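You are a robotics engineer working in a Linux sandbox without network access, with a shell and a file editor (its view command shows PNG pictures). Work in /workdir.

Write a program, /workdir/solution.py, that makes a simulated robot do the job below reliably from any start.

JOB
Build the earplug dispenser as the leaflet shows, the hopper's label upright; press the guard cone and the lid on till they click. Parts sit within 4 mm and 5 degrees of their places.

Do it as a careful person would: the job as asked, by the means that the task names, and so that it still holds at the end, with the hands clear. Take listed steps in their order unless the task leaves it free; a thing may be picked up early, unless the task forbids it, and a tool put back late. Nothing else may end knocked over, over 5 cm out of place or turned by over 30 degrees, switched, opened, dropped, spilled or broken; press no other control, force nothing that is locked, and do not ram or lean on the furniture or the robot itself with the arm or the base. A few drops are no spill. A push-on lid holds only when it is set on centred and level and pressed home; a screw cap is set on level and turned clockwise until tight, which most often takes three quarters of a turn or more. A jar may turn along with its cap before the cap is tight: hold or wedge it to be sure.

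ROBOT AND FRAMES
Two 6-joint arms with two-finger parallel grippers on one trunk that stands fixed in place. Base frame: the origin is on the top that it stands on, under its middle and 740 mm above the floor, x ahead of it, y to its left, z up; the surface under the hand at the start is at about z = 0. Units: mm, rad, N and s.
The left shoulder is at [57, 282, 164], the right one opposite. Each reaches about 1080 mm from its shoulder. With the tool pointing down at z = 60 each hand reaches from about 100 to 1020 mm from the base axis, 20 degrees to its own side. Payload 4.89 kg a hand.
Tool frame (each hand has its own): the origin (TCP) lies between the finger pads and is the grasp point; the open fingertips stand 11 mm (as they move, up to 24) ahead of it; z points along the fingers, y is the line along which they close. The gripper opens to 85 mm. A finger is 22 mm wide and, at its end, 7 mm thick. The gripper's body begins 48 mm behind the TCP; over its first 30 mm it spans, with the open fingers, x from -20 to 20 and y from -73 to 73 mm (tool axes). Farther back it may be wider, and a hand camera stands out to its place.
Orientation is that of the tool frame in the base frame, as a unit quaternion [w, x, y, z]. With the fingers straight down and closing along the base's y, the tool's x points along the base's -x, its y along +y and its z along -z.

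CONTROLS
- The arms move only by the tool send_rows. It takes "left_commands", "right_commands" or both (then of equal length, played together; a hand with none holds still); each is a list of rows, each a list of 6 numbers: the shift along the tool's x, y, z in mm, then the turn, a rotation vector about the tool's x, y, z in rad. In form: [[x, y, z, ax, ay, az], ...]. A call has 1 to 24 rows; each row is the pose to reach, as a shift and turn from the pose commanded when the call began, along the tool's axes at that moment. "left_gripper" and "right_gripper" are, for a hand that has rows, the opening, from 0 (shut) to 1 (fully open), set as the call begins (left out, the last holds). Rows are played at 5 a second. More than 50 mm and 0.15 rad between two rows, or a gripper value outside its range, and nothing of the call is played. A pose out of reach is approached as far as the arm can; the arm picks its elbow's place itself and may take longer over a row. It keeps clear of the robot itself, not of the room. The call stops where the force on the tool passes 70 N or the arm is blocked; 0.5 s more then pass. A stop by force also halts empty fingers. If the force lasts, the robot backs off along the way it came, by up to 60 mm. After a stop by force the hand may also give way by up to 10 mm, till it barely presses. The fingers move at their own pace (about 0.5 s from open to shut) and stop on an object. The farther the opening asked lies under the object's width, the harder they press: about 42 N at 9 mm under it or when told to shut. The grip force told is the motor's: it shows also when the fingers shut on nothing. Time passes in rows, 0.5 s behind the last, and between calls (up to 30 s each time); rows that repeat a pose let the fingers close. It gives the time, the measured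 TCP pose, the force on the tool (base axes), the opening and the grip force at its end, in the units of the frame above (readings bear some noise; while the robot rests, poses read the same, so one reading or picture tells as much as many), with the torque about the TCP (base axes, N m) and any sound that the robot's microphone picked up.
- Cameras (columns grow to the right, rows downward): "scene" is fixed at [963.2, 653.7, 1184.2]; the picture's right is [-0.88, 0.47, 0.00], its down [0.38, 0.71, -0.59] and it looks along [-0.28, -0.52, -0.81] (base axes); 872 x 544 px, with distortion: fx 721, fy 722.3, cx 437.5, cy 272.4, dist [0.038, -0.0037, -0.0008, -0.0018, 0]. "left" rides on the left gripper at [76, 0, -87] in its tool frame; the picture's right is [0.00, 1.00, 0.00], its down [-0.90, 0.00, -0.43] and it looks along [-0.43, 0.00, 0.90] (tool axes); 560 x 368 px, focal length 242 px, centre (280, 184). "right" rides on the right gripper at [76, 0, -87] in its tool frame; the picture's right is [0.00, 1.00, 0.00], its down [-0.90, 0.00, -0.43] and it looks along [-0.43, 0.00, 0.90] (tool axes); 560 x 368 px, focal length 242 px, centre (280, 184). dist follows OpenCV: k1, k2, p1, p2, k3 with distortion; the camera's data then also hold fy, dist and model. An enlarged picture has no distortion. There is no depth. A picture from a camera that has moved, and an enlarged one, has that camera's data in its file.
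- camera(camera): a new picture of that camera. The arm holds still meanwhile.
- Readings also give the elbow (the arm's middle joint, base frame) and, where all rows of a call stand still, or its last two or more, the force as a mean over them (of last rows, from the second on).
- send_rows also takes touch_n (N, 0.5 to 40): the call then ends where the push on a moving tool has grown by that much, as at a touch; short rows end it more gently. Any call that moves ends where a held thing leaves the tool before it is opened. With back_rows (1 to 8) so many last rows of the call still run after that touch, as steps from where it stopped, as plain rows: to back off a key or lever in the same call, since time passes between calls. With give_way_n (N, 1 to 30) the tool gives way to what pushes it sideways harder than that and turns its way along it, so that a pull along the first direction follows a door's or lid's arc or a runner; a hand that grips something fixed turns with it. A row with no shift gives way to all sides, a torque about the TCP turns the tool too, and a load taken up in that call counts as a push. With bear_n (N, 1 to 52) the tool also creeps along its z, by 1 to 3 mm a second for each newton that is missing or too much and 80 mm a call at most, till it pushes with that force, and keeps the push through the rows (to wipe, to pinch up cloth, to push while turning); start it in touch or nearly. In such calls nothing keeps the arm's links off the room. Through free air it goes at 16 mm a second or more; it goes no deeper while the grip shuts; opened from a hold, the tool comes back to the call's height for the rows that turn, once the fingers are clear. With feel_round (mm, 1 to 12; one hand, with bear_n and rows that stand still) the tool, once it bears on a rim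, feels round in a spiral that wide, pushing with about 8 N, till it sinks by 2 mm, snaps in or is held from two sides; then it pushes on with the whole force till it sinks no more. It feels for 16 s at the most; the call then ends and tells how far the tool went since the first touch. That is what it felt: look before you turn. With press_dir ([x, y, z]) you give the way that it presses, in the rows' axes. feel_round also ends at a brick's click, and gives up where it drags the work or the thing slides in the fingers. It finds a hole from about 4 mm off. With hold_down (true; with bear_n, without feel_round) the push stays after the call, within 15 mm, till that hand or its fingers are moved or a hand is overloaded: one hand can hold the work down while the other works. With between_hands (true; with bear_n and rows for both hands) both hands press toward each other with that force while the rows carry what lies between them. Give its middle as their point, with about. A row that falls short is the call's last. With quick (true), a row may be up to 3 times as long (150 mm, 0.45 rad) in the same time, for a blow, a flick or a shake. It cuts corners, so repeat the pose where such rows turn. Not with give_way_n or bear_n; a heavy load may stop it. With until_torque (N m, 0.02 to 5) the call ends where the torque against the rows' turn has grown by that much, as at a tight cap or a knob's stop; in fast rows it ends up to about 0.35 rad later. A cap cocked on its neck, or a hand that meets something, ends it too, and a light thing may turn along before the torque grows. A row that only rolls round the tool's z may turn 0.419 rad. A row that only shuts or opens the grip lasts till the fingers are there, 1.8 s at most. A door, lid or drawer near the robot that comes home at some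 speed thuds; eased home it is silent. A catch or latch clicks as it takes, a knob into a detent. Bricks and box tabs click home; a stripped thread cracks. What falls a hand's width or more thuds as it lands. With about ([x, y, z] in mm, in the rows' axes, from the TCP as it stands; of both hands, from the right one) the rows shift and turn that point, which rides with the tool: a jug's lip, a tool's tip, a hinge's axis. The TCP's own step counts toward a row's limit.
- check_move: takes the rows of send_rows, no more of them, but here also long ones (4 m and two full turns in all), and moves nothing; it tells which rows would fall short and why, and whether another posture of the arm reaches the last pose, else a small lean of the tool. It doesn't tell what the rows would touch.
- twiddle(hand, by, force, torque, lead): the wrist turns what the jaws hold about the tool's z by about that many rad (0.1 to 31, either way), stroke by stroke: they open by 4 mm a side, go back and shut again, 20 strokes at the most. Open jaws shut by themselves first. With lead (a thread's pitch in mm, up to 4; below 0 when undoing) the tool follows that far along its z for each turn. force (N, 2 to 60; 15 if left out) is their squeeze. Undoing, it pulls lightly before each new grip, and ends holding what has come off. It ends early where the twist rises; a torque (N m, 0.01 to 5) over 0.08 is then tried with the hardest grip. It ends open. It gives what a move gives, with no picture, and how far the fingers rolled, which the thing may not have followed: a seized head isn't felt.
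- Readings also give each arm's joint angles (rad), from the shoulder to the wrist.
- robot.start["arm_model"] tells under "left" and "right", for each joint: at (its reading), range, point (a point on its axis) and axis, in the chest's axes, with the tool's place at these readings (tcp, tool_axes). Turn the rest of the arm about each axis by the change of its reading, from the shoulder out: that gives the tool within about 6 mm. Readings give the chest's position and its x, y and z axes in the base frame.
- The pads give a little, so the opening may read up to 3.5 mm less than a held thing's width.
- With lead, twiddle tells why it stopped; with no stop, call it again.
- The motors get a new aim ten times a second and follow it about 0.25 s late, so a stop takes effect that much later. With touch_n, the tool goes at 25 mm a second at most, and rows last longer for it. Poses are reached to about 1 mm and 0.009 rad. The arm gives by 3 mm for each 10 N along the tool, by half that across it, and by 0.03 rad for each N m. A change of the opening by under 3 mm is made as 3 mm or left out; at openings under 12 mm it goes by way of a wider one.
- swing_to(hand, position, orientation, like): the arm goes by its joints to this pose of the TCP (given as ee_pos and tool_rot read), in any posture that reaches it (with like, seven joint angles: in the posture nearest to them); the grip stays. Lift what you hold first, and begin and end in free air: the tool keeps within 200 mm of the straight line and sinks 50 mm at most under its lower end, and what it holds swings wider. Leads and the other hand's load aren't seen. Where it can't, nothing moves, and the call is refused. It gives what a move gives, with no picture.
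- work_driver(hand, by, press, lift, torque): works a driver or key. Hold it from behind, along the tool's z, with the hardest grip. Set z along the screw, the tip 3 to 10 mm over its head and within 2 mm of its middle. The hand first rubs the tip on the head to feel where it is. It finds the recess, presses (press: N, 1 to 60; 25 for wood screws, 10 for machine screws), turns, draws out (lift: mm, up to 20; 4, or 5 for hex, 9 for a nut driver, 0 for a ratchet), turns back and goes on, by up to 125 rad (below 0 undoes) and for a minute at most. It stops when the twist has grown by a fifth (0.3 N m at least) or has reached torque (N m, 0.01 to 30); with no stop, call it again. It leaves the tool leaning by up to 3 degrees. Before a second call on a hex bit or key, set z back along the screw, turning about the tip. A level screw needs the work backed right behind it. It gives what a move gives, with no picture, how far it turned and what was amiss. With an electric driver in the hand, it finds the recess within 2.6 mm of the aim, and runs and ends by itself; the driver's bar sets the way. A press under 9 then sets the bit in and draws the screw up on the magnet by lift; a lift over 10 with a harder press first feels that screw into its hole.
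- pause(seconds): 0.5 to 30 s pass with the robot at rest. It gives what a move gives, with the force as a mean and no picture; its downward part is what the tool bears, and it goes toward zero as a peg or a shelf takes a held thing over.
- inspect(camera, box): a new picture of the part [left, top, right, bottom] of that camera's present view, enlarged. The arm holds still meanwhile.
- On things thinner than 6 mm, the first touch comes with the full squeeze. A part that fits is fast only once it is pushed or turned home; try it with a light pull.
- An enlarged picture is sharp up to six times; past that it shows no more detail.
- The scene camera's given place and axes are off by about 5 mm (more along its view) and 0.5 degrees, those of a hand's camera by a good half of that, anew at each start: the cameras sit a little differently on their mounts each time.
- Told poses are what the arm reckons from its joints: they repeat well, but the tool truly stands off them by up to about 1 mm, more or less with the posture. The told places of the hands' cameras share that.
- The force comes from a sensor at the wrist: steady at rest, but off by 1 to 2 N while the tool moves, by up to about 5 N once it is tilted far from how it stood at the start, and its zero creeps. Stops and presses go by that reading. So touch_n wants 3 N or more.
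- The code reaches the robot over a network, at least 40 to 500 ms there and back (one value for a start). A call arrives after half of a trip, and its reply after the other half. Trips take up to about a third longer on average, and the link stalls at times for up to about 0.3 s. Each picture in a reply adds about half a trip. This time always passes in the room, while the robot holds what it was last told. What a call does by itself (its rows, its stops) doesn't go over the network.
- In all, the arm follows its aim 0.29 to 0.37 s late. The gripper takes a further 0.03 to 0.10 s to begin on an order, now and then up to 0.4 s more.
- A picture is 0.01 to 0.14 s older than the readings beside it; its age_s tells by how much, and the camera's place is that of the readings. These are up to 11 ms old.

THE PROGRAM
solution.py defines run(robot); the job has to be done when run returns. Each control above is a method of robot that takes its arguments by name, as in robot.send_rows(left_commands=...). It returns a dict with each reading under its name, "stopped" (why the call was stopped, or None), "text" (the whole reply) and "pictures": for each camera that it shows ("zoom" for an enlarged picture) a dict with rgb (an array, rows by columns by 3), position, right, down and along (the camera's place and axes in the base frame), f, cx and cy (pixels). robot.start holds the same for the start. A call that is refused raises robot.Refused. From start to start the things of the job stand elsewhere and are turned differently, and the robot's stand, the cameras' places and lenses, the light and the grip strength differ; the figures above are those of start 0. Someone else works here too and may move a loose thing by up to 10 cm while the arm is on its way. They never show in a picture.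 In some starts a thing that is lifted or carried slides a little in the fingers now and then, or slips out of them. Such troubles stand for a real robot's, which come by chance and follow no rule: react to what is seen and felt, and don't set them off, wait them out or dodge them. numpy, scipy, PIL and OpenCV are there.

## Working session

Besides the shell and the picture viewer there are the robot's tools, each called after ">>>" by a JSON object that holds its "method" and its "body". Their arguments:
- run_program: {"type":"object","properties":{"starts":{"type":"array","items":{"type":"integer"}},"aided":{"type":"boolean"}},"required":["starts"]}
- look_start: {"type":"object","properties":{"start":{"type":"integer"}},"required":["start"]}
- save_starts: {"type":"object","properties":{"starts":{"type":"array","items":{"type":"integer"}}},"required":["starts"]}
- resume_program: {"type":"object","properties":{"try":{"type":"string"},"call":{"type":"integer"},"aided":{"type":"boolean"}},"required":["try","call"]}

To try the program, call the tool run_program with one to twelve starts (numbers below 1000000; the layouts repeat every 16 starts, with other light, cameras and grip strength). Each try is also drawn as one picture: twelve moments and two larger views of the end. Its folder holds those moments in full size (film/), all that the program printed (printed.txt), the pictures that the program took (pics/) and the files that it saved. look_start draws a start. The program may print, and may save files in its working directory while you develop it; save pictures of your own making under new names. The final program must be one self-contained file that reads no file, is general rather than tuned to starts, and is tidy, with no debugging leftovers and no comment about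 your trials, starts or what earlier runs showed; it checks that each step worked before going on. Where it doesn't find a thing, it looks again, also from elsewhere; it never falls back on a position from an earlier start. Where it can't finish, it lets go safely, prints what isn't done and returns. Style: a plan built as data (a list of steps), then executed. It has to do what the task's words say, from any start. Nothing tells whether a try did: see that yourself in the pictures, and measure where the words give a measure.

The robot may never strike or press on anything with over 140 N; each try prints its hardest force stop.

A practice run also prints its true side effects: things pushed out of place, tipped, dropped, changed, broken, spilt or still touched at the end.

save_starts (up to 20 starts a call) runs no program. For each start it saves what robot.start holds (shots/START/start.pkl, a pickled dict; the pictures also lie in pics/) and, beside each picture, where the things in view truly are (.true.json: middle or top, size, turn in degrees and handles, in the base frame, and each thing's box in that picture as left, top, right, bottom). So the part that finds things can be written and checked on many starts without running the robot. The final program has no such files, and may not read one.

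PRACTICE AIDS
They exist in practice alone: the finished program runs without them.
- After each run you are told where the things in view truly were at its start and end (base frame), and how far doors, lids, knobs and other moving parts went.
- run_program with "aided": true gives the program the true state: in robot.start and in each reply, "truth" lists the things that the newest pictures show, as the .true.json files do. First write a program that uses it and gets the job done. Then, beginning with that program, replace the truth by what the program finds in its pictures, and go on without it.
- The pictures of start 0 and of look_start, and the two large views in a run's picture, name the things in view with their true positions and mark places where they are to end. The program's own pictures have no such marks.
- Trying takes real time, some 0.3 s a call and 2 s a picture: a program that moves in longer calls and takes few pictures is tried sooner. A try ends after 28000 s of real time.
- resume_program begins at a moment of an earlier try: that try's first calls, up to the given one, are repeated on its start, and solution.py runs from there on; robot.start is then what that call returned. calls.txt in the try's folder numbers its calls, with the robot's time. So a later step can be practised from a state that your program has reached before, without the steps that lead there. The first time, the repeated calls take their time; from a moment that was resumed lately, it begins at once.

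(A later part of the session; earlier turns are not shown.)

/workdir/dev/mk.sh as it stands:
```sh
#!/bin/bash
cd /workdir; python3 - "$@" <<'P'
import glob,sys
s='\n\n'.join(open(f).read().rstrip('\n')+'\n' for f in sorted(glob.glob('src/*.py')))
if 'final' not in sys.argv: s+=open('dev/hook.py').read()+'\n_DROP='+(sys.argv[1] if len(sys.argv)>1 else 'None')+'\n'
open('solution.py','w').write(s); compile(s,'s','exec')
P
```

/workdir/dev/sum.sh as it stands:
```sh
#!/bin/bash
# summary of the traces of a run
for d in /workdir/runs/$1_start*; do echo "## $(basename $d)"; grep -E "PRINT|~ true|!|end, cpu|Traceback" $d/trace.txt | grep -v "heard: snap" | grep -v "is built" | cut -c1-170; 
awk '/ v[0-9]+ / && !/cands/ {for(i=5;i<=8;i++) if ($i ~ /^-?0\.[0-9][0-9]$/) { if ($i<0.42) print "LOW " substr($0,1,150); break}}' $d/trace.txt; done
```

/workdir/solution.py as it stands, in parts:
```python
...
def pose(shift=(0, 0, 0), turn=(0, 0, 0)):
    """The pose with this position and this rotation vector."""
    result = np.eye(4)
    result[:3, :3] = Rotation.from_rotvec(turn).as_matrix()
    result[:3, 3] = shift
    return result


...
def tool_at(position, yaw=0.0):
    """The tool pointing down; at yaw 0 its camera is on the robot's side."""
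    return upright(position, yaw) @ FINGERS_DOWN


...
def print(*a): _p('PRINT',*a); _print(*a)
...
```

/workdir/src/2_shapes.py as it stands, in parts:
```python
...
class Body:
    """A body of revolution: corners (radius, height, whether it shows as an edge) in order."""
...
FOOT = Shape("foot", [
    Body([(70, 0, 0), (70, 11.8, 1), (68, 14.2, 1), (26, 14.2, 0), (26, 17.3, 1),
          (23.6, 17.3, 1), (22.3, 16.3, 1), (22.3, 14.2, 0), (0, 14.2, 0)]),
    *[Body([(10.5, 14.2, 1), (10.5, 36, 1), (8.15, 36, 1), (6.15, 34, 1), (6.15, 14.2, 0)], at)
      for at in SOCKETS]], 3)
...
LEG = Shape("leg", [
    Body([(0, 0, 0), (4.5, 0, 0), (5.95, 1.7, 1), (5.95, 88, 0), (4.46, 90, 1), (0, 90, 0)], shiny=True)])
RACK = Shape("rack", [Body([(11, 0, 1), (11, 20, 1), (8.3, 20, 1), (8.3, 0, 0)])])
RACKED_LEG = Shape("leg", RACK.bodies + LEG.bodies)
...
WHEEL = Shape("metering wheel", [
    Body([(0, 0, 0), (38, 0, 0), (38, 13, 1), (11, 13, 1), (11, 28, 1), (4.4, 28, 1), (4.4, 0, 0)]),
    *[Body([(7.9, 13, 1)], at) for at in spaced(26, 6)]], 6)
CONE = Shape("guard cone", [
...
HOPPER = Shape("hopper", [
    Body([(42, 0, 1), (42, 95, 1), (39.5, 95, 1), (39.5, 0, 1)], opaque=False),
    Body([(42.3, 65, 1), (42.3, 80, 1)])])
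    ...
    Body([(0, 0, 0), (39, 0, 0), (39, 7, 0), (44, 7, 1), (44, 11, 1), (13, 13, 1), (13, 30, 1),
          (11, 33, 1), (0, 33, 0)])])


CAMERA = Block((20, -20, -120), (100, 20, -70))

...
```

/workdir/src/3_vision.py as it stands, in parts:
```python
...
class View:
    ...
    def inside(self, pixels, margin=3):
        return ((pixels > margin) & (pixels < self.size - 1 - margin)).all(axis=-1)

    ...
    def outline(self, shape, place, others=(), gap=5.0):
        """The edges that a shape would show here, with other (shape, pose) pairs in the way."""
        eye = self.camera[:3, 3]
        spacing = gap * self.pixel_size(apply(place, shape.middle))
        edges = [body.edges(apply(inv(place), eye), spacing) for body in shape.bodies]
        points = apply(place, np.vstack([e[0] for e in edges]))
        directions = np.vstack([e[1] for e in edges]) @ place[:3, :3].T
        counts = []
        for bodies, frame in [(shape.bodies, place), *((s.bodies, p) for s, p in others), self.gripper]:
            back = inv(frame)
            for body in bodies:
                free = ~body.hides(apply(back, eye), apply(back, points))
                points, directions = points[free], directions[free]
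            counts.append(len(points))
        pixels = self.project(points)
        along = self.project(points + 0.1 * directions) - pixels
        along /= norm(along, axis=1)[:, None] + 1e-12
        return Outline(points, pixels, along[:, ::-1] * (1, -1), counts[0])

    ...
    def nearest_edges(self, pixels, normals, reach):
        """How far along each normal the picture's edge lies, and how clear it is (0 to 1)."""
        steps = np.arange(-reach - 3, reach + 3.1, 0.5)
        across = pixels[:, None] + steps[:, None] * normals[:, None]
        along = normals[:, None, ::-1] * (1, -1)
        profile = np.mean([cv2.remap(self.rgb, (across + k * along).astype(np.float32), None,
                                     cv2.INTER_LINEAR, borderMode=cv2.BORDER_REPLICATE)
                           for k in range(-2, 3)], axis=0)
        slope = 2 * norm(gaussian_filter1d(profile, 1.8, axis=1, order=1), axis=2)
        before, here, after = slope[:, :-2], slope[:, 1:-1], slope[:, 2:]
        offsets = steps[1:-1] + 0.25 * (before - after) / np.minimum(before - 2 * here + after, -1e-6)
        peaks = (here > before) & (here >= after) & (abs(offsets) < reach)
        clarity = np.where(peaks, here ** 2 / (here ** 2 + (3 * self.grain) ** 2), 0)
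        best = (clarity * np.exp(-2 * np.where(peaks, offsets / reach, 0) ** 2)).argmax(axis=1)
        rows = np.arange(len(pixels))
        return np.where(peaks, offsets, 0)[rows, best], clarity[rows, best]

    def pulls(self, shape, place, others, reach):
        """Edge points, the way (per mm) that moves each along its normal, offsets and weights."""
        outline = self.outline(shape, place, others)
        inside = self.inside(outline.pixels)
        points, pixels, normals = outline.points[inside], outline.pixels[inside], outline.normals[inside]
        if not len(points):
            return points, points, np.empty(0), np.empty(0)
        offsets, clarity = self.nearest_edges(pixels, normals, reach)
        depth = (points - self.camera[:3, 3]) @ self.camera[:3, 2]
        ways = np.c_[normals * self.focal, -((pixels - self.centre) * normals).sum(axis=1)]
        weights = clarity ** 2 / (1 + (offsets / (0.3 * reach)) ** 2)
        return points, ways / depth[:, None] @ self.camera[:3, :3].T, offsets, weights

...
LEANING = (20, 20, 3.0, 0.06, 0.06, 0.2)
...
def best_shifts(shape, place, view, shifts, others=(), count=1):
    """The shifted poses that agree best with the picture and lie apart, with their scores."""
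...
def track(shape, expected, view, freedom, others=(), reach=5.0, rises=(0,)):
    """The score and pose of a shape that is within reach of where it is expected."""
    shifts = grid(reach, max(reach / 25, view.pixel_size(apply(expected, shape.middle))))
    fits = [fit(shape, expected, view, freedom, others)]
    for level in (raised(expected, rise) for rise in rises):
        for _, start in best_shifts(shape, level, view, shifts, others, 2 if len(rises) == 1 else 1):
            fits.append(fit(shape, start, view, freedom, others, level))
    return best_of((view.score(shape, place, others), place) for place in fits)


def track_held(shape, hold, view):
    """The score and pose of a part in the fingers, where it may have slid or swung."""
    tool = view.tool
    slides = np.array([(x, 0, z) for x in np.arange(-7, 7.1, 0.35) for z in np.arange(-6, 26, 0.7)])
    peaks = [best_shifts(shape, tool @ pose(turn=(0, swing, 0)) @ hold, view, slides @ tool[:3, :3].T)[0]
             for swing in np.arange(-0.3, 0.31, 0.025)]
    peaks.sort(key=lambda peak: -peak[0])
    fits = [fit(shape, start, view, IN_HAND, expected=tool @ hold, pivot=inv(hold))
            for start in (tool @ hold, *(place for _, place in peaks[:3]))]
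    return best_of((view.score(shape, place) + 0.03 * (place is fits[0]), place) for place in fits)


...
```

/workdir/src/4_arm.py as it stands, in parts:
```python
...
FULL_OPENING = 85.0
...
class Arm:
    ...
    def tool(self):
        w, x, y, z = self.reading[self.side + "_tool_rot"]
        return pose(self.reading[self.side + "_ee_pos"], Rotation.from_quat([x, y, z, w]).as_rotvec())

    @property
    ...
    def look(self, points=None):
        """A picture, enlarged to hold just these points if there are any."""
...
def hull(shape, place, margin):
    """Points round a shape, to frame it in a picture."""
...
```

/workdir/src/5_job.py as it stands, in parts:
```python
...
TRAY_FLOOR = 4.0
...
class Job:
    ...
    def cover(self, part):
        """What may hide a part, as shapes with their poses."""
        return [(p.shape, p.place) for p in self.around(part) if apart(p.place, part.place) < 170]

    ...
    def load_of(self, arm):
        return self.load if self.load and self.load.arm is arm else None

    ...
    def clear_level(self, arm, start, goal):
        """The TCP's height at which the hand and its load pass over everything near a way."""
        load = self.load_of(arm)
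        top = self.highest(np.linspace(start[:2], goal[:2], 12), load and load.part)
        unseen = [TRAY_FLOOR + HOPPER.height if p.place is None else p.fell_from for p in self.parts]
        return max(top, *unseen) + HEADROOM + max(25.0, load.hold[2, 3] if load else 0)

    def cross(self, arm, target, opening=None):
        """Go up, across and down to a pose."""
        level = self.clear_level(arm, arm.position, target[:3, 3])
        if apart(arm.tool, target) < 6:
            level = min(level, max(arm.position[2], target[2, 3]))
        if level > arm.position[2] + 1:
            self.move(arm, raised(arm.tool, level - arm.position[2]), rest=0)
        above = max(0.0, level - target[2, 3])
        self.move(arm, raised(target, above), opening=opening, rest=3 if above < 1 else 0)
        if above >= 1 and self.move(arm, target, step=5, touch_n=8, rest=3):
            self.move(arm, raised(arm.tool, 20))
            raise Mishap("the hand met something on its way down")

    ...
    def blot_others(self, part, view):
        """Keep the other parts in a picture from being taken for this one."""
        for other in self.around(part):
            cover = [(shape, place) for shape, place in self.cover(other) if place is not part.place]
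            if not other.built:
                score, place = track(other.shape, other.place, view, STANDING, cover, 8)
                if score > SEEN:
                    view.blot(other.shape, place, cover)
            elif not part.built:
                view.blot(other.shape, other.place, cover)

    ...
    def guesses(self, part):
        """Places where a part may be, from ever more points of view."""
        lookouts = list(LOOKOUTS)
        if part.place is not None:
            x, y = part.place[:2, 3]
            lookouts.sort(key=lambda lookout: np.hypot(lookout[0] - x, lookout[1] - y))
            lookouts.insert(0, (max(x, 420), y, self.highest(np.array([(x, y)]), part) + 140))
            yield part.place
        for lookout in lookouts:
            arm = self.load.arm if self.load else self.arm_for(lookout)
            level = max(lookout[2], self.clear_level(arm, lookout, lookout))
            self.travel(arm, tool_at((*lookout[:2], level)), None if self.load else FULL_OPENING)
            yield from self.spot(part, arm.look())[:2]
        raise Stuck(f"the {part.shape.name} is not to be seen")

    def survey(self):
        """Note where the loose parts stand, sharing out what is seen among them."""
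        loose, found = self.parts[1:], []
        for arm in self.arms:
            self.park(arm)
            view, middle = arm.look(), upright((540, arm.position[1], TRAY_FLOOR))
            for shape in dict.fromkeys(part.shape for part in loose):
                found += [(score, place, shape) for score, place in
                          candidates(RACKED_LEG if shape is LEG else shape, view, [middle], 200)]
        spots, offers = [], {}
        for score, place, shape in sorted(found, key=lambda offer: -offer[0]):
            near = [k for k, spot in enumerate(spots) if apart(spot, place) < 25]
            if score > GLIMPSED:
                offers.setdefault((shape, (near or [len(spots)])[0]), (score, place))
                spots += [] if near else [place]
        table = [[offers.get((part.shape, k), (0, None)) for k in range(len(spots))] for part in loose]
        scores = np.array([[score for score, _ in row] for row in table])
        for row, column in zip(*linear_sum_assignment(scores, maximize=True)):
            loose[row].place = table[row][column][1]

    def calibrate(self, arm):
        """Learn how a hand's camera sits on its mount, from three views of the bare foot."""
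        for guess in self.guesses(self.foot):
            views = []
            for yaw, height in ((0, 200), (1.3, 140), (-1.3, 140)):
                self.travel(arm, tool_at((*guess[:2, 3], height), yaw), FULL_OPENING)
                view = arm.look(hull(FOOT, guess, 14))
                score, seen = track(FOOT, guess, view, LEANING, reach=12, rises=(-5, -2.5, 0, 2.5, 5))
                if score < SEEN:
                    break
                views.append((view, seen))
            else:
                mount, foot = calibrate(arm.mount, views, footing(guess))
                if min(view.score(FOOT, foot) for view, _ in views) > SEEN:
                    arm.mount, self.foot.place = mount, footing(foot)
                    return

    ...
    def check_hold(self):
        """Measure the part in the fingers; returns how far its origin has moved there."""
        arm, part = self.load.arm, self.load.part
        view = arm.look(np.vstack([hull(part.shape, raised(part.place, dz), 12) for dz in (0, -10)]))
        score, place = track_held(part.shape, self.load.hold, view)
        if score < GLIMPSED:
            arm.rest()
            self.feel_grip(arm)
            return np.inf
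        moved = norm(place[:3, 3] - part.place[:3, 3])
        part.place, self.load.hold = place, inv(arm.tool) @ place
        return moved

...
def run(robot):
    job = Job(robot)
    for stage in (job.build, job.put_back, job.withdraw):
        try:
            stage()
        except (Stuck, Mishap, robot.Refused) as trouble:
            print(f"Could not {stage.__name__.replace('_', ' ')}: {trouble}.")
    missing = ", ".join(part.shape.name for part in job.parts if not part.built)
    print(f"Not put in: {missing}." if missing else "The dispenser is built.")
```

```bash
cd /workdir && python3 - <<'E'
def sub(p,a,b):
    s=open(p).read(); assert s.count(a)==1,(p,a,s.count(a)); open(p,'w').write(s.replace(a,b))
S='src/2_shapes.py'; V='src/3_vision.py'; A='src/4_arm.py'; J='src/5_job.py'
sub(S,'''(4.46, 90, 1), (0, 90, 0)], shiny=True)])''','''(4.46, 90, 1), (0, 90, 0)],
         shiny=True)])''')
sub(S,'''    Body([(0, 0, 0), (38, 0, 0), (38, 13, 1), (11, 13, 1), (11, 28, 1), (4.4, 28, 1), (4.4, 0, 0)]),''',
'''    Body([(0, 0, 0), (38, 0, 0), (38, 13, 1), (11, 13, 1), (11, 28, 1), (4.4, 28, 1),
          (4.4, 0, 0)]),''')
sub(S,'''          (11, 33, 1), (0, 33, 0)])])


CAMERA''','''          (11, 33, 1), (0, 33, 0)])])

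CAMERA''')
sub(V,'''        counts = []
        for bodies, frame in [(shape.bodies, place), *((s.bodies, p) for s, p in others), self.gripper]:
''','''        solids = [(shape.bodies, place), *((s.bodies, p) for s, p in others), self.gripper]
        counts = []
        for bodies, frame in solids:
''')
sub(V,'''        offsets = steps[1:-1] + 0.25 * (before - after) / np.minimum(before - 2 * here + after, -1e-6)
''','''        bend = np.minimum(before - 2 * here + after, -1e-6)
        offsets = steps[1:-1] + 0.25 * (before - after) / bend
''')
sub(V,'''        inside = self.inside(outline.pixels)
        points, pixels, normals = outline.points[inside], outline.pixels[inside], outline.normals[inside]
''','''        shown = self.inside(outline.pixels)
        points, pixels = outline.points[shown], outline.pixels[shown]
        normals = outline.normals[shown]
''')
sub(V,'''    for level in (raised(expected, rise) for rise in rises):
        for _, start in best_shifts(shape, level, view, shifts, others, 2 if len(rises) == 1 else 1):
''','''    count = 2 if len(rises) == 1 else 1
    for level in (raised(expected, rise) for rise in rises):
        for _, start in best_shifts(shape, level, view, shifts, others, count):
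''')
sub(V,'''    peaks = [best_shifts(shape, tool @ pose(turn=(0, swing, 0)) @ hold, view, slides @ tool[:3, :3].T)[0]
''','''    shifts = slides @ tool[:3, :3].T
    peaks = [best_shifts(shape, tool @ pose(turn=(0, swing, 0)) @ hold, view, shifts)[0]
''')
sub(A,'''        return pose(self.reading[self.side + "_ee_pos"], Rotation.from_quat([x, y, z, w]).as_rotvec())
''','''        turn = Rotation.from_quat([x, y, z, w]).as_rotvec()
        return pose(self.reading[self.side + "_ee_pos"], turn)
''')
sub(J,'''        unseen = [TRAY_FLOOR + HOPPER.height if p.place is None else p.fell_from for p in self.parts]
''','''        tallest = TRAY_FLOOR + HOPPER.height
        unseen = [tallest if p.place is None else p.fell_from for p in self.parts]
''')
sub(J,'''            cover = [(shape, place) for shape, place in self.cover(other) if place is not part.place]
''','''            cover = [(s, place) for s, place in self.cover(other) if place is not part.place]
''')
sub(J,'''        table = [[offers.get((part.shape, k), (0, None)) for k in range(len(spots))] for part in loose]
''','''        table = [[offers.get((part.shape, k), (0, None)) for k in range(len(spots))]
                 for part in loose]
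''')
sub(J,'''                score, seen = track(FOOT, guess, view, LEANING, reach=12, rises=(-5, -2.5, 0, 2.5, 5))
''','''                score, seen = track(FOOT, guess, view, LEANING, (), 12, np.linspace(-5, 5, 5))
''')
sub(J,'''        view = arm.look(np.vstack([hull(part.shape, raised(part.place, dz), 12) for dz in (0, -10)]))
''','''        hulls = [hull(part.shape, raised(part.place, rise), 12) for rise in (0, -10)]
        view = arm.look(np.vstack(hulls))
''')
sub(J,'''        """Go up, across and down to a pose."""
''','''        """Go up, across and down to a pose; only empty fingers take the opening."""
        opening = None if self.load_of(arm) else opening
''')
sub(J,'''tool_at((*lookout[:2], level)), None if self.load else FULL_OPENING)''','''tool_at((*lookout[:2], level)), FULL_OPENING)''')
sub(J,'''    for stage in (job.build, job.put_back, job.withdraw):
        try:
            stage()
        except (Stuck, Mishap, robot.Refused) as trouble:
            print(f"Could not {stage.__name__.replace('_', ' ')}: {trouble}.")
''','''    for stage, failure in ((job.build, "The build is not finished"),
                           (job.put_back, "A part is not put back"),
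                           (job.withdraw, "The hands are not clear")):
        try:
            stage()
        except (Stuck, Mishap, robot.Refused) as trouble:
            print(f"{failure}: {trouble}.")
''')
E
awk 'length>100 {print FILENAME":"FNR": "length": "$0}' src/*.py; dev/mk.sh; python3 -m pyflakes solution.py 2>&1 | head
```

```text
python3.13: No module named pyflakes
```

>>> {"method": "run_program", "body": {"starts": [52,53,54,55,56,57,58,59,60,61,62,63]}}

```text
start 52: the program ran to its end; ended at 538 s after 245 calls; force stops 0; side effects: none; picture: runs/018_start52/film.png
truly, at the start (base frame, mm): dispenser foot middle [604.0, 29.0, 18.0], turned -144.0 degrees; dispenser leg middle [634.0, -335.0, 49.0], turned 106.0 degrees; dispenser leg middle [617.0, -277.0, 49.0], turned 106.0 degrees; dispenser leg middle [600.0, -220.0, 49.0], turned 106.0 degrees; catch dish middle [514.0, -227.0, 16.0], turned 106.0 degrees; wheel housing middle [475.0, -345.0, 32.0], turned 106.0 degrees; metering wheel middle [572.0, 222.0, 18.0], turned 80.0 degrees; clear hopper middle [474.0, 371.0, 52.0], turned 53.0 degrees; guard cone middle [591.0, 330.0, 18.0], turned 80.0 degrees; hopper lid middle [454.0, 242.0, 21.0], turned 80.0 degrees; leg tray middle [531.0, -287.0, 12.0], turned 106.0 degrees; hopper tray middle [513.0, 289.0, 6.0], turned 80.0 degrees; leaflet middle [206.0, 94.0, 133.0], turned 95.0 degrees
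truly, at the end (base frame, mm): dispenser foot middle [604.0, 29.0, 18.0], turned -144.0 degrees; dispenser leg middle [548.0, 23.0, 59.0], turned 111.0 degrees; dispenser leg middle [636.0, -16.0, 59.0], turned 111.0 degrees; dispenser leg middle [627.0, 80.0, 59.0], turned 121.0 degrees; catch dish middle [604.0, 29.0, 26.0], turned 86.0 degrees; wheel housing middle [594.0, 28.0, 116.0], turned 96.0 degrees; metering wheel middle [604.0, 29.0, 118.0], turned 96.0 degrees; clear hopper middle [604.0, 29.0, 166.0], turned 48.0 degrees; guard cone middle [604.0, 29.0, 146.0], turned 75.0 degrees; hopper lid middle [604.0, 29.0, 223.0], turned 76.0 degrees; leg tray middle [531.0, -287.0, 12.0], turned 106.0 degrees; hopper tray middle [513.0, 289.0, 6.0], turned 80.0 degrees; leaflet middle [221.0, 100.0, 133.0], turned 91.0 degrees
The wheel housing: it slipped out of the fingers.
The wheel housing: the right arm met something.
The dispenser is built.

start 53: the program ran to its end; ended at 518 s after 222 calls; force stops 0; side effects: none; picture: runs/018_start53/film.png
truly, at the start (base frame, mm): dispenser foot middle [505.0, -35.0, 18.0], turned -3.0 degrees; dispenser leg middle [604.0, -367.0, 49.0], turned 84.0 degrees; dispenser leg middle [610.0, -307.0, 49.0], turned 84.0 degrees; dispenser leg middle [616.0, -247.0, 49.0], turned 84.0 degrees; catch dish middle [533.0, -222.0, 16.0], turned 84.0 degrees; wheel housing middle [453.0, -317.0, 32.0], turned 84.0 degrees; metering wheel middle [575.0, 170.0, 18.0], turned 72.0 degrees; clear hopper middle [500.0, 331.0, 52.0], turned 158.0 degrees; guard cone middle [590.0, 282.0, 18.0], turned -102.0 degrees; hopper lid middle [461.0, 207.0, 21.0], turned 72.0 degrees; leg tray middle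 [527.0, -284.0, 12.0], turned 84.0 degrees; hopper tray middle [526.0, 244.0, 6.0], turned 72.0 degrees; leaflet middle [219.0, 49.0, 133.0], turned 91.0 degrees
truly, at the end (base frame, mm): dispenser foot middle [505.0, -35.0, 18.0], turned -3.0 degrees; dispenser leg middle [455.0, -60.0, 59.0], turned 80.0 degrees; dispenser leg middle [508.0, 21.0, 59.0], turned 51.0 degrees; dispenser leg middle [552.0, -66.0, 59.0], turned 80.0 degrees; catch dish middle [505.0, -35.0, 26.0], turned 110.0 degrees; wheel housing middle [496.0, -40.0, 116.0], turned 117.0 degrees; metering wheel middle [505.0, -35.0, 118.0], turned 57.0 degrees; clear hopper middle [505.0, -35.0, 166.0], turned 155.0 degrees; guard cone middle [505.0, -35.0, 146.0], turned -105.0 degrees; hopper lid middle [505.0, -35.0, 223.0], turned 69.0 degrees; leg tray middle [527.0, -284.0, 12.0], turned 84.0 degrees; hopper tray middle [526.0, 244.0, 6.0], turned 72.0 degrees; leaflet middle [219.0, 49.0, 133.0], turned 91.0 degrees
The dispenser is built.

start 54: the program ran to its end; ended at 474 s after 223 calls; force stops 0; side effects: none; picture: runs/018_start54/film.png
truly, at the start (base frame, mm): dispenser foot middle [471.0, 70.0, 18.0], turned 80.0 degrees; dispenser leg middle [578.0, -292.0, 49.0], turned 84.0 degrees; dispenser leg middle [584.0, -233.0, 49.0], turned 84.0 degrees; dispenser leg middle [590.0, -173.0, 49.0], turned 84.0 degrees; catch dish middle [507.0, -148.0, 16.0], turned 84.0 degrees; wheel housing middle [427.0, -243.0, 32.0], turned 84.0 degrees; metering wheel middle [577.0, 286.0, 18.0], turned 98.0 degrees; clear hopper middle [429.0, 374.0, 52.0], turned 98.0 degrees; guard cone middle [520.0, 385.0, 18.0], turned -71.0 degrees; hopper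 lid middle [458.0, 269.0, 21.0], turned 98.0 degrees; leg tray middle [501.0, -210.0, 12.0], turned 84.0 degrees; hopper tray middle [500.0, 331.0, 6.0], turned 98.0 degrees; leaflet middle [189.0, 37.0, 133.0], turned 99.0 degrees
truly, at the end (base frame, mm): dispenser foot middle [471.0, 70.0, 18.0], turned 80.0 degrees; dispenser leg middle [490.0, 17.0, 59.0], turned 77.0 degrees; dispenser leg middle [416.0, 80.0, 59.0], turned 54.0 degrees; dispenser leg middle [508.0, 113.0, 59.0], turned 54.0 degrees; catch dish middle [472.0, 70.0, 26.0], turned 74.0 degrees; wheel housing middle [461.0, 72.0, 116.0], turned 80.0 degrees; metering wheel middle [472.0, 70.0, 118.0], turned 80.0 degrees; clear hopper middle [472.0, 70.0, 166.0], turned 97.0 degrees; guard cone middle [472.0, 70.0, 146.0], turned -42.0 degrees; hopper lid middle [472.0, 70.0, 223.0], turned 97.0 degrees; hopper tray middle [500.0, 331.0, 6.0], turned 98.0 degrees; leg tray middle [501.0, -210.0, 12.0], turned 84.0 degrees; leaflet middle [217.0, 38.0, 133.0], turned 93.0 degrees
The dispenser is built.

start 55: the program ran to its end; ended at 472 s after 223 calls; force stops 0; side effects: none; picture: runs/018_start55/film.png
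truly, at the start (base frame, mm): dispenser foot middle [523.0, -30.0, 18.0], turned 12.0 degrees; dispenser leg middle [594.0, -377.0, 49.0], turned 79.0 degrees; dispenser leg middle [605.0, -318.0, 49.0], turned 79.0 degrees; dispenser leg middle [617.0, -259.0, 49.0], turned 79.0 degrees; catch dish middle [536.0, -226.0, 16.0], turned 79.0 degrees; wheel housing middle [448.0, -313.0, 32.0], turned 79.0 degrees; metering wheel middle [588.0, 175.0, 18.0], turned 79.0 degrees; clear hopper middle [475.0, 305.0, 52.0], turned 79.0 degrees; guard cone middle [580.0, 284.0, 18.0], turned -14.0 degrees; hopper lid middle [470.0, 196.0, 21.0], turned 79.0 degrees; hopper tray middle [529.0, 242.0, 6.0], turned 79.0 degrees; leg tray middle [525.0, -287.0, 12.0], turned 79.0 degrees; leaflet middle [213.0, -100.0, 133.0], turned 80.0 degrees
truly, at the end (base frame, mm): dispenser foot middle [523.0, -30.0, 18.0], turned 12.0 degrees; dispenser leg middle [576.0, -47.0, 59.0], turned 81.0 degrees; dispenser leg middle [511.0, 25.0, 59.0], turned 50.0 degrees; dispenser leg middle [481.0, -67.0, 59.0], turned 81.0 degrees; catch dish middle [523.0, -30.0, 26.0], turned 61.0 degrees; wheel housing middle [515.0, -36.0, 116.0], turned 132.0 degrees; metering wheel middle [523.0, -30.0, 118.0], turned 72.0 degrees; clear hopper middle [523.0, -29.0, 166.0], turned 81.0 degrees; guard cone middle [523.0, -29.0, 146.0], turned -22.0 degrees; hopper lid middle [523.0, -29.0, 223.0], turned 79.0 degrees; leg tray middle [525.0, -287.0, 12.0], turned 79.0 degrees; hopper tray middle [529.0, 242.0, 6.0], turned 79.0 degrees; leaflet middle [230.0, -109.0, 133.0], turned 85.0 degrees
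The dispenser is built.

start 56: the program ran to its end; ended at 527 s after 224 calls; force stops 0; side effects: none; picture: runs/018_start56/film.png
truly, at the start (base frame, mm): dispenser foot middle [545.0, 8.0, 18.0], turned 162.0 degrees; dispenser leg middle [596.0, -345.0, 49.0], turned 76.0 degrees; dispenser leg middle [611.0, -286.0, 49.0], turned 76.0 degrees; dispenser leg middle [625.0, -228.0, 49.0], turned 76.0 degrees; catch dish middle [547.0, -191.0, 16.0], turned 76.0 degrees; wheel housing middle [454.0, -273.0, 32.0], turned 76.0 degrees; metering wheel middle [615.0, 186.0, 18.0], turned 84.0 degrees; clear hopper middle [492.0, 306.0, 52.0], turned 84.0 degrees; guard cone middle [598.0, 299.0, 18.0], turned -95.0 degrees; hopper lid middle [496.0, 197.0, 21.0], turned 84.0 degrees; leg tray middle [532.0, -251.0, 12.0], turned 76.0 degrees; hopper tray middle [551.0, 248.0, 6.0], turned 84.0 degrees; leaflet middle [214.0, 47.0, 133.0], turned 97.0 degrees
truly, at the end (base frame, mm): dispenser foot middle [545.0, 8.0, 18.0], turned 162.0 degrees; dispenser leg middle [528.0, -45.0, 59.0], turned 57.0 degrees; dispenser leg middle [600.0, 19.0, 59.0], turned 78.0 degrees; dispenser leg middle [508.0, 50.0, 59.0], turned 58.0 degrees; catch dish middle [546.0, 8.0, 26.0], turned 88.0 degrees; wheel housing middle [539.0, 16.0, 116.0], turned 42.0 degrees; metering wheel middle [545.0, 7.0, 118.0], turned 102.0 degrees; clear hopper middle [546.0, 8.0, 166.0], turned 86.0 degrees; guard cone middle [546.0, 8.0, 146.0], turned -93.0 degrees; hopper lid middle [546.0, 8.0, 223.0], turned 86.0 degrees; leg tray middle [532.0, -251.0, 12.0], turned 76.0 degrees; hopper tray middle [551.0, 248.0, 6.0], turned 84.0 degrees; leaflet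 middle [215.0, 47.0, 133.0], turned 97.0 degrees
The dispenser is built.

start 57: the program ran to its end; ended at 478 s after 223 calls; force stops 0; side effects: none; picture: runs/018_start57/film.png
truly, at the start (base frame, mm): dispenser foot middle [608.0, -22.0, 18.0], turned -166.0 degrees; dispenser leg middle [634.0, -381.0, 49.0], turned 94.0 degrees; dispenser leg middle [630.0, -321.0, 49.0], turned 94.0 degrees; dispenser leg middle [626.0, -262.0, 49.0], turned 94.0 degrees; catch dish middle [540.0, -251.0, 16.0], turned 94.0 degrees; wheel housing middle [477.0, -357.0, 32.0], turned 94.0 degrees; metering wheel middle [584.0, 175.0, 18.0], turned 83.0 degrees; clear hopper middle [462.0, 298.0, 52.0], turned 83.0 degrees; guard cone middle [568.0, 302.0, 18.0], turned 119.0 degrees; hopper lid middle [464.0, 189.0, 21.0], turned 83.0 degrees; hopper tray middle [521.0, 238.0, 6.0], turned 83.0 degrees; leg tray middle [545.0, -312.0, 12.0], turned 94.0 degrees; leaflet middle [215.0, -15.0, 133.0], turned 98.0 degrees
truly, at the end (base frame, mm): dispenser foot middle [608.0, -22.0, 18.0], turned -166.0 degrees; dispenser leg middle [554.0, -7.0, 59.0], turned 97.0 degrees; dispenser leg middle [648.0, 16.0, 59.0], turned 127.0 degrees; dispenser leg middle [621.0, -77.0, 59.0], turned 97.0 degrees; catch dish middle [608.0, -23.0, 26.0], turned 67.0 degrees; wheel housing middle [597.0, -19.0, 116.0], turned 73.0 degrees; metering wheel middle [608.0, -22.0, 118.0], turned 73.0 degrees; clear hopper middle [608.0, -22.0, 166.0], turned 86.0 degrees; guard cone middle [607.0, -22.0, 146.0], turned 103.0 degrees; hopper lid middle [608.0, -22.0, 223.0], turned 86.0 degrees; leg tray middle [545.0, -312.0, 12.0], turned 94.0 degrees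; hopper tray middle [521.0, 238.0, 6.0], turned 83.0 degrees; leaflet middle [215.0, -15.0, 133.0], turned 98.0 degrees
The dispenser is built.

start 58: the program ran to its end; ended at 491 s after 223 calls; force stops 0; side effects: none; picture: runs/018_start58/film.png
truly, at the start (base frame, mm): dispenser foot middle [595.0, -38.0, 18.0], turned 177.0 degrees; dispenser leg middle [605.0, -375.0, 49.0], turned 94.0 degrees; dispenser leg middle [602.0, -315.0, 49.0], turned 94.0 degrees; dispenser leg middle [598.0, -255.0, 49.0], turned 94.0 degrees; catch dish middle [512.0, -243.0, 16.0], turned 94.0 degrees; wheel housing middle [448.0, -349.0, 32.0], turned 94.0 degrees; metering wheel middle [597.0, 158.0, 18.0], turned 79.0 degrees; clear hopper middle [516.0, 306.0, 52.0], turned -141.0 degrees; guard cone middle [618.0, 266.0, 18.0], turned 79.0 degrees; hopper lid middle [479.0, 180.0, 21.0], turned 79.0 degrees; hopper tray middle [539.0, 225.0, 6.0], turned 79.0 degrees; leg tray middle [516.0, -305.0, 12.0], turned 94.0 degrees; leaflet middle [224.0, -101.0, 133.0], turned 83.0 degrees
truly, at the end (base frame, mm): dispenser foot middle [595.0, -38.0, 18.0], turned 177.0 degrees; dispenser leg middle [548.0, -7.0, 59.0], turned 61.0 degrees; dispenser leg middle [592.0, -93.0, 59.0], turned 61.0 degrees; dispenser leg middle [645.0, -12.0, 59.0], turned 91.0 degrees; catch dish middle [594.0, -38.0, 26.0], turned 111.0 degrees; wheel housing middle [586.0, -32.0, 116.0], turned 57.0 degrees; metering wheel middle [595.0, -38.0, 118.0], turned 57.0 degrees; clear hopper middle [595.0, -37.0, 166.0], turned -144.0 degrees; guard cone middle [595.0, -37.0, 146.0], turned 76.0 degrees; hopper lid middle [595.0, -37.0, 223.0], turned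 76.0 degrees; leg tray middle [516.0, -305.0, 12.0], turned 94.0 degrees; hopper tray middle [539.0, 225.0, 6.0], turned 79.0 degrees; leaflet middle [230.0, -104.0, 133.0], turned 85.0 degrees
The dispenser is built.

start 59: the program ran to its end; ended at 550 s after 223 calls; force stops 0; side effects: none; picture: runs/018_start59/film.png
truly, at the start (base frame, mm): dispenser foot middle [526.0, -32.0, 18.0], turned 141.0 degrees; dispenser leg middle [588.0, -391.0, 49.0], turned 79.0 degrees; dispenser leg middle [600.0, -332.0, 49.0], turned 79.0 degrees; dispenser leg middle [611.0, -273.0, 49.0], turned 79.0 degrees; catch dish middle [531.0, -240.0, 16.0], turned 79.0 degrees; wheel housing middle [442.0, -326.0, 32.0], turned 79.0 degrees; metering wheel middle [598.0, 216.0, 18.0], turned 90.0 degrees; clear hopper middle [463.0, 323.0, 52.0], turned 90.0 degrees; guard cone middle [598.0, 326.0, 18.0], turned 90.0 degrees; hopper lid middle [478.0, 215.0, 21.0], turned 90.0 degrees; hopper tray middle [528.0, 271.0, 6.0], turned 90.0 degrees; leg tray middle [519.0, -301.0, 12.0], turned 79.0 degrees; leaflet middle [210.0, 22.0, 133.0], turned 91.0 degrees
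truly, at the end (base frame, mm): dispenser foot middle [526.0, -32.0, 18.0], turned 141.0 degrees; dispenser leg middle [491.0, -75.0, 59.0], turned 46.0 degrees; dispenser leg middle [582.0, -41.0, 59.0], turned 80.0 degrees; dispenser leg middle [506.0, 21.0, 59.0], turned 60.0 degrees; catch dish middle [527.0, -32.0, 26.0], turned 69.0 degrees; wheel housing middle [522.0, -22.0, 116.0], turned 21.0 degrees; metering wheel middle [526.0, -31.0, 118.0], turned 81.0 degrees; clear hopper middle [527.0, -31.0, 166.0], turned 91.0 degrees; guard cone middle [526.0, -31.0, 146.0], turned 91.0 degrees; hopper lid middle [527.0, -31.0, 223.0], turned 91.0 degrees; leg tray middle [519.0, -301.0, 12.0], turned 79.0 degrees; hopper tray middle [528.0, 271.0, 6.0], turned 90.0 degrees; leaflet middle [210.0, 22.0, 133.0], turned 91.0 degrees
The dispenser is built.

start 60: the program ran to its end; ended at 493 s after 224 calls; force stops 0; side effects: none; picture: runs/018_start60/film.png
truly, at the start (base frame, mm): dispenser foot middle [505.0, 12.0, 18.0], turned -147.0 degrees; dispenser leg middle [620.0, -315.0, 49.0], turned 92.0 degrees; dispenser leg middle [618.0, -255.0, 49.0], turned 92.0 degrees; dispenser leg middle [616.0, -195.0, 49.0], turned 92.0 degrees; catch dish middle [530.0, -181.0, 16.0], turned 92.0 degrees; wheel housing middle [464.0, -286.0, 32.0], turned 92.0 degrees; metering wheel middle [596.0, 247.0, 18.0], turned 95.0 degrees; clear hopper middle [498.0, 355.0, 52.0], turned 104.0 degrees; guard cone middle [600.0, 353.0, 18.0], turned 101.0 degrees; hopper lid middle [477.0, 236.0, 21.0], turned 95.0 degrees; leg tray middle [533.0, -243.0, 12.0], turned 92.0 degrees; hopper tray middle [522.0, 296.0, 6.0], turned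 95.0 degrees; leaflet middle [230.0, -71.0, 133.0], turned 82.0 degrees
truly, at the end (base frame, mm): dispenser foot middle [505.0, 12.0, 18.0], turned -147.0 degrees; dispenser leg middle [530.0, 62.0, 59.0], turned 126.0 degrees; dispenser leg middle [535.0, -35.0, 59.0], turned 95.0 degrees; dispenser leg middle [449.0, 9.0, 59.0], turned 65.0 degrees; catch dish middle [504.0, 12.0, 26.0], turned 85.0 degrees; wheel housing middle [494.0, 12.0, 116.0], turned 93.0 degrees; metering wheel middle [505.0, 12.0, 118.0], turned 93.0 degrees; clear hopper middle [505.0, 13.0, 166.0], turned 106.0 degrees; guard cone middle [505.0, 12.0, 146.0], turned 83.0 degrees; hopper lid middle [505.0, 13.0, 223.0], turned 98.0 degrees; hopper tray middle [522.0, 296.0, 6.0], turned 95.0 degrees; leg tray middle [533.0, -243.0, 12.0], turned 92.0 degrees; leaflet middle [231.0, -70.0, 133.0], turned 82.0 degrees
The dispenser is built.

start 61: the program ran to its end; ended at 470 s after 224 calls; force stops 0; side effects: none; picture: runs/018_start61/film.png
truly, at the start (base frame, mm): dispenser foot middle [523.0, -95.0, 18.0], turned -108.0 degrees; dispenser leg middle [613.0, -416.0, 49.0], turned 86.0 degrees; dispenser leg middle [617.0, -356.0, 49.0], turned 86.0 degrees; dispenser leg middle [622.0, -296.0, 49.0], turned 86.0 degrees; catch dish middle [538.0, -273.0, 16.0], turned 86.0 degrees; wheel housing middle [460.0, -369.0, 32.0], turned 86.0 degrees; metering wheel middle [590.0, 140.0, 18.0], turned 99.0 degrees; clear hopper middle [491.0, 254.0, 52.0], turned -172.0 degrees; guard cone middle [574.0, 249.0, 18.0], turned 99.0 degrees; hopper lid middle [472.0, 121.0, 21.0], turned 99.0 degrees; hopper tray middle [513.0, 184.0, 6.0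], turned 99.0 degrees; leg tray middle [534.0, -335.0, 12.0], turned 86.0 degrees
truly, at the end (base frame, mm): dispenser foot middle [523.0, -95.0, 18.0], turned -108.0 degrees; dispenser leg middle [511.0, -40.0, 59.0], turned 58.0 degrees; dispenser leg middle [481.0, -132.0, 59.0], turned 58.0 degrees; dispenser leg middle [576.0, -112.0, 59.0], turned 88.0 degrees; catch dish middle [523.0, -95.0, 26.0], turned 68.0 degrees; wheel housing middle [515.0, -102.0, 116.0], turned 132.0 degrees; metering wheel middle [523.0, -94.0, 118.0], turned 72.0 degrees; clear hopper middle [522.0, -95.0, 166.0], turned -170.0 degrees; guard cone middle [523.0, -95.0, 146.0], turned 72.0 degrees; hopper lid middle [522.0, -95.0, 223.0], turned 102.0 degrees; leg tray middle [534.0, -335.0, 12.0], turned 86.0 degrees; hopper tray middle [513.0, 184.0, 6.0], turned 99.0 degrees; leaflet middle [218.0, -22.0, 133.0], turned 83.0 degrees
The dispenser is built.

start 62: the program ran to its end; ended at 576 s after 238 calls; force stops 0; side effects: none; picture: runs/018_start62/film.png
truly, at the start (base frame, mm): dispenser foot middle [513.0, -45.0, 18.0], turned -147.0 degrees; dispenser leg middle [651.0, -380.0, 49.0], turned 90.0 degrees; dispenser leg middle [652.0, -320.0, 49.0], turned 90.0 degrees; dispenser leg middle [652.0, -260.0, 49.0], turned 90.0 degrees; catch dish middle [567.0, -243.0, 16.0], turned 90.0 degrees; metering wheel middle [593.0, 181.0, 18.0], turned 89.0 degrees; clear hopper middle [477.0, 310.0, 52.0], turned -92.0 degrees; guard cone middle [595.0, 291.0, 18.0], turned 89.0 degrees; hopper lid middle [473.0, 183.0, 21.0], turned 89.0 degrees; leg tray middle [567.0, -305.0, 12.0], turned 90.0 degrees; hopper tray middle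 [524.0, 238.0, 6.0], turned 89.0 degrees
truly, at the end (base frame, mm): dispenser foot middle [513.0, -45.0, 18.0], turned -147.0 degrees; dispenser leg middle [538.0, 5.0, 59.0], turned 63.0 degrees; dispenser leg middle [457.0, -47.0, 59.0], turned 63.0 degrees; dispenser leg middle [543.0, -91.0, 59.0], turned 93.0 degrees; catch dish middle [512.0, -44.0, 26.0], turned 93.0 degrees; wheel housing middle [502.0, -45.0, 116.0], turned 93.0 degrees; metering wheel middle [512.0, -45.0, 118.0], turned 93.0 degrees; clear hopper middle [513.0, -45.0, 166.0], turned -89.0 degrees; guard cone middle [512.0, -45.0, 146.0], turned 92.0 degrees; hopper lid middle [513.0, -45.0, 223.0], turned 92.0 degrees; hopper tray middle [524.0, 238.0, 6.0], turned 89.0 degrees; leg tray middle [567.0, -305.0, 12.0], turned 90.0 degrees; leaflet middle [237.0, -30.0, 133.0], turned 97.0 degrees
The catch dish: it slipped out of the fingers.
The dispenser is built.

start 63: the program ran to its end; ended at 473 s after 222 calls; force stops 0; side effects: none; picture: runs/018_start63/film.png
truly, at the start (base frame, mm): dispenser foot middle [630.0, -6.0, 18.0], turned -61.0 degrees; dispenser leg middle [614.0, -331.0, 49.0], turned 105.0 degrees; dispenser leg middle [598.0, -273.0, 49.0], turned 105.0 degrees; dispenser leg middle [583.0, -215.0, 49.0], turned 105.0 degrees; catch dish middle [496.0, -220.0, 16.0], turned 105.0 degrees; wheel housing middle [455.0, -337.0, 32.0], turned 105.0 degrees; metering wheel middle [615.0, 256.0, 18.0], turned 104.0 degrees; clear hopper middle [469.0, 341.0, 52.0], turned 140.0 degrees; guard cone middle [561.0, 390.0, 18.0], turned 99.0 degrees; hopper lid middle [499.0, 225.0, 21.0], turned 104.0 degrees; hopper tray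 middle [533.0, 292.0, 6.0], turned 104.0 degrees; leg tray middle [512.0, -280.0, 12.0], turned 105.0 degrees; leaflet middle [204.0, -33.0, 133.0], turned 84.0 degrees
truly, at the end (base frame, mm): dispenser foot middle [630.0, -6.0, 18.0], turned -61.0 degrees; dispenser leg middle [679.0, 21.0, 59.0], turned 104.0 degrees; dispenser leg middle [628.0, -62.0, 59.0], turned 124.0 degrees; dispenser leg middle [582.0, 23.0, 59.0], turned 124.0 degrees; catch dish middle [630.0, -6.0, 26.0], turned 113.0 degrees; wheel housing middle [621.0, -1.0, 116.0], turned 58.0 degrees; metering wheel middle [630.0, -6.0, 118.0], turned 119.0 degrees; clear hopper middle [629.0, -6.0, 166.0], turned 138.0 degrees; guard cone middle [630.0, -6.0, 146.0], turned 98.0 degrees; hopper lid middle [629.0, -6.0, 223.0], turned 103.0 degrees; leg tray middle [512.0, -280.0, 12.0], turned 105.0 degrees; hopper tray middle [533.0, 292.0, 6.0], turned 104.0 degrees; leaflet middle [209.0, -32.0, 133.0], turned 85.0 degrees
The dispenser is built.
```

```bash
cd /workdir && sed -n '/== wheel housing/,/== metering/p' runs/018_start52/trace.txt | cut -c1-200; echo; sed -n '/== catch dish/,/== leg/p' runs/018_start62/trace.txt | cut -c1-200; dev/sum.sh 018 | grep -v "^##\|end, cpu" | head -50
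```

```text
  243 #111 == wheel housing
  250 #115    v37 wheel housing 0.60 [484.6, -341.6, 3.8] t[0.2, 0.1] y-14.1 moved 2.7    TRUE 
  257 #118    v38 wheel housing 0.59 [484.9, -341.7, 4.0] t[0.1, 0.0] y-14.2 moved 0.4    TRUE 
  262 #121       ! send_rows stopped in row 7 (right hand): the held thing left the tool; the commanded pose is now the measured one
  262 #121 PRINT The wheel housing: it slipped out of the fingers.
  263 #122       ! send_rows stopped in row 3 (right hand): the held thing left the tool; the commanded pose is now the measured one
  265 #123 PRINT The wheel housing: the right arm met something.
  268 #126    v39 wheel housing 0.26 [479.2, -342.5, 32.8] t[-1.1, -0.4] y-14.2 moved 5.5    TRUE 
  276 #129    v40 wheel housing 0.17 [479.4, -338.8, 32.2] t[-1.1, -0.6] y-14.2 moved 3.7    TRUE 
  282 #133    v41 cands wheel housing [(0.52, [485, -343, 4], 0)]
  282 #133    v41 cands wheel housing [(0.53, [485, -343, 3], 2), (0.29, [478, -345, 20], 8), (0.29, [487, -341, 23], 18)]
  312 #135    v42 wheel housing 0.65 [484.5, -342.7, 3.9] t[0.2, 0.1] y-18.5 moved 1.0    TRUE 
  322 #138    v43 wheel housing 0.60 [484.6, -342.9, 4.2] t[0.2, 0.1] y-18.6 moved 0.4    TRUE 
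  327 #141    v44 held wheel housing 0.64 [484.0, -343.3, 34.6] t[0.2, 0.2] y-18.4 change [-0.1, -0.2, 0.1] [0.2, 0.2, -0.2]    TRUE 
  335 #144    v45 held wheel housing 0.62 [606.1, 29.2, 137.5] t[0.0, 0.2] y-24.9 change [-0.0, -0.0, 0.0] [-0.1, 0.1, -0.1]    TRUE 
  335 #145    v46 foot 0.64 [603.7, 29.3, -0.1] t[-0.0, -0.0] y-24.6 moved 0.4    TRUE 
  340 #147    v47 held wheel housing 0.61 [604.0, 28.4, 110.2] t[0.1, 0.3] y-24.4 change [0.0, -0.0, -0.0] [0.0, 0.0, -0.0]    TRUE 
  347 #148    is_home True [-0.1, 0.3, -0.2] t[0.1, -0.1] y0.3
  353 #153    v48 wheel housing 0.57 [603.7, 29.1, 87.9] t[0.2, 0.1] y-24.5 moved 0.3    TRUE 
  353 #153 == metering wheel

   86 #22 == catch dish
   92 #24    v9 catch dish 0.87 [567.2, -242.9, 3.9] t[0.0, 0.1] y-0.0 moved 1.5    TRUE 
  100 #27    v10 catch dish 0.77 [567.1, -242.9, 4.1] t[0.0, 0.1] y0.0 moved 0.2    TRUE 
  105 #30    v11 held catch dish 0.76 [566.7, -243.4, 33.1] t[0.4, 0.7] y-0.0 change [-0.3, -0.1, -0.3] [0.7, 0.6, 0.0]    TRUE 
  115 #33       ! send_rows stopped in row 11 (right hand): the held thing left the tool; the commanded pose is now the measured one
  115 #33 PRINT The catch dish: it slipped out of the fingers.
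  118 #36    v12 catch dish 0.11 [512.4, -51.6, 10.2] t[-0.2, -0.9] y-6.6 moved 8.0    TRUE 
  124 #38    v13 cands catch dish [(0.41, [512, -62, 4], 0), (0.25, [657, -238, 4], 0), (0.21, [457, -204, 4], 0)]
  124 #38    v13 cands catch dish [(0.58, [509, -60, 18], 0), (0.2, [536, -155, 5], 31)]
  135 #40    v14 catch dish 0.69 [509.6, -60.0, 17.7] t[0.0, -0.1] y0.0 moved 0.5    TRUE 
  146 #43    v15 catch dish 0.68 [509.4, -60.5, 17.7] t[0.0, 0.1] y0.0 moved 0.6    TRUE 
  154 #46    v16 held catch dish 0.75 [508.8, -59.6, 48.0] t[0.2, -1.5] y-0.1 change [-0.1, 0.2, -0.4] [-1.5, 0.2, 0.1]    TRUE 
  161 #50    v17 held catch dish 0.73 [513.1, -44.6, 52.7] t[-0.3, -0.0] y3.4 change [-0.0, -0.0, 0.0] [-0.1, -0.0, 0.0]    TRUE 
  161 #51    v18 foot 0.71 [512.8, -44.8, 0.1] t[0.0, -0.0] y-27.0 moved 0.2    TRUE 
  167 #53    v19 held catch dish 0.74 [512.1, -45.0, 22.9] t[0.0, -0.5] y3.0 change [0.0, -0.0, -0.0] [-0.0, -0.1, 0.0]    TRUE 
  172 #54    is_home True [-0.4, -0.1, 0.2] t[0.1, 0.3] y-0.1
  179 #59    v20 catch dish 0.81 [512.6, -44.5, 14.3] t[0.0, -0.0] y3.0 moved 0.3    TRUE 
  179 #59 == leg
  262 #121       ! send_rows stopped in row 7 (right hand): the held thing left the tool; the commanded pose is now the measured one
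  262 #121 PRINT The wheel housing: it slipped out of the fingers.
  263 #122       ! send_rows stopped in row 3 (right hand): the held thing left the tool; the commanded pose is now the measured one
  265 #123 PRINT The wheel housing: the right arm met something.
LOW   268 #126    v39 wheel housing 0.26 [479.2, -342.5, 32.8] t[-1.1, -0.4] y-14.2 moved 5.5    TRUE 
LOW   276 #129    v40 wheel housing 0.17 [479.4, -338.8, 32.2] t[-1.1, -0.6] y-14.2 moved 3.7    TRUE 
LOW   188 #71    v24 leg 0.41 [604.1, -366.8, 4.1] t[0.1, 0.1] y-0.0 moved 0.4    TRUE 
LOW   231 #93    v31 leg 0.41 [616.0, -247.4, 4.1] t[0.1, 0.0] y-0.0 moved 0.5    TRUE 
LOW   234 #94    v31 leg 0.39 [610.7, -286.2, 4.1] t[0.1, 0.0] y-0.0 moved 0.3    TRUE 
LOW   222 #94    v31 leg 0.39 [598.0, -255.0, 4.1] t[0.0, -0.0] y-0.0 moved 0.1    TRUE 
LOW   224 #95    v31 leg 0.40 [618.9, -254.1, 4.0] t[0.2, 0.0] y0.0 moved 0.4    TRUE 
  115 #33       ! send_rows stopped in row 11 (right hand): the held thing left the tool; the commanded pose is now the measured one
  115 #33 PRINT The catch dish: it slipped out of the fingers.
LOW   118 #36    v12 catch dish 0.11 [512.4, -51.6, 10.2] t[-0.2, -0.9] y-6.6 moved 8.0    TRUE 
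  233 #105       ! send_rows the right upper arm leant on something, up to 18 N
  234 #106       ! send_rows the right upper arm leant on something, up to 17 N
  236 #107       ! send_rows the right upper arm leant on something, up to 16 N
  237 #108       ! send_rows the right upper arm leant on something, up to 15 N
```

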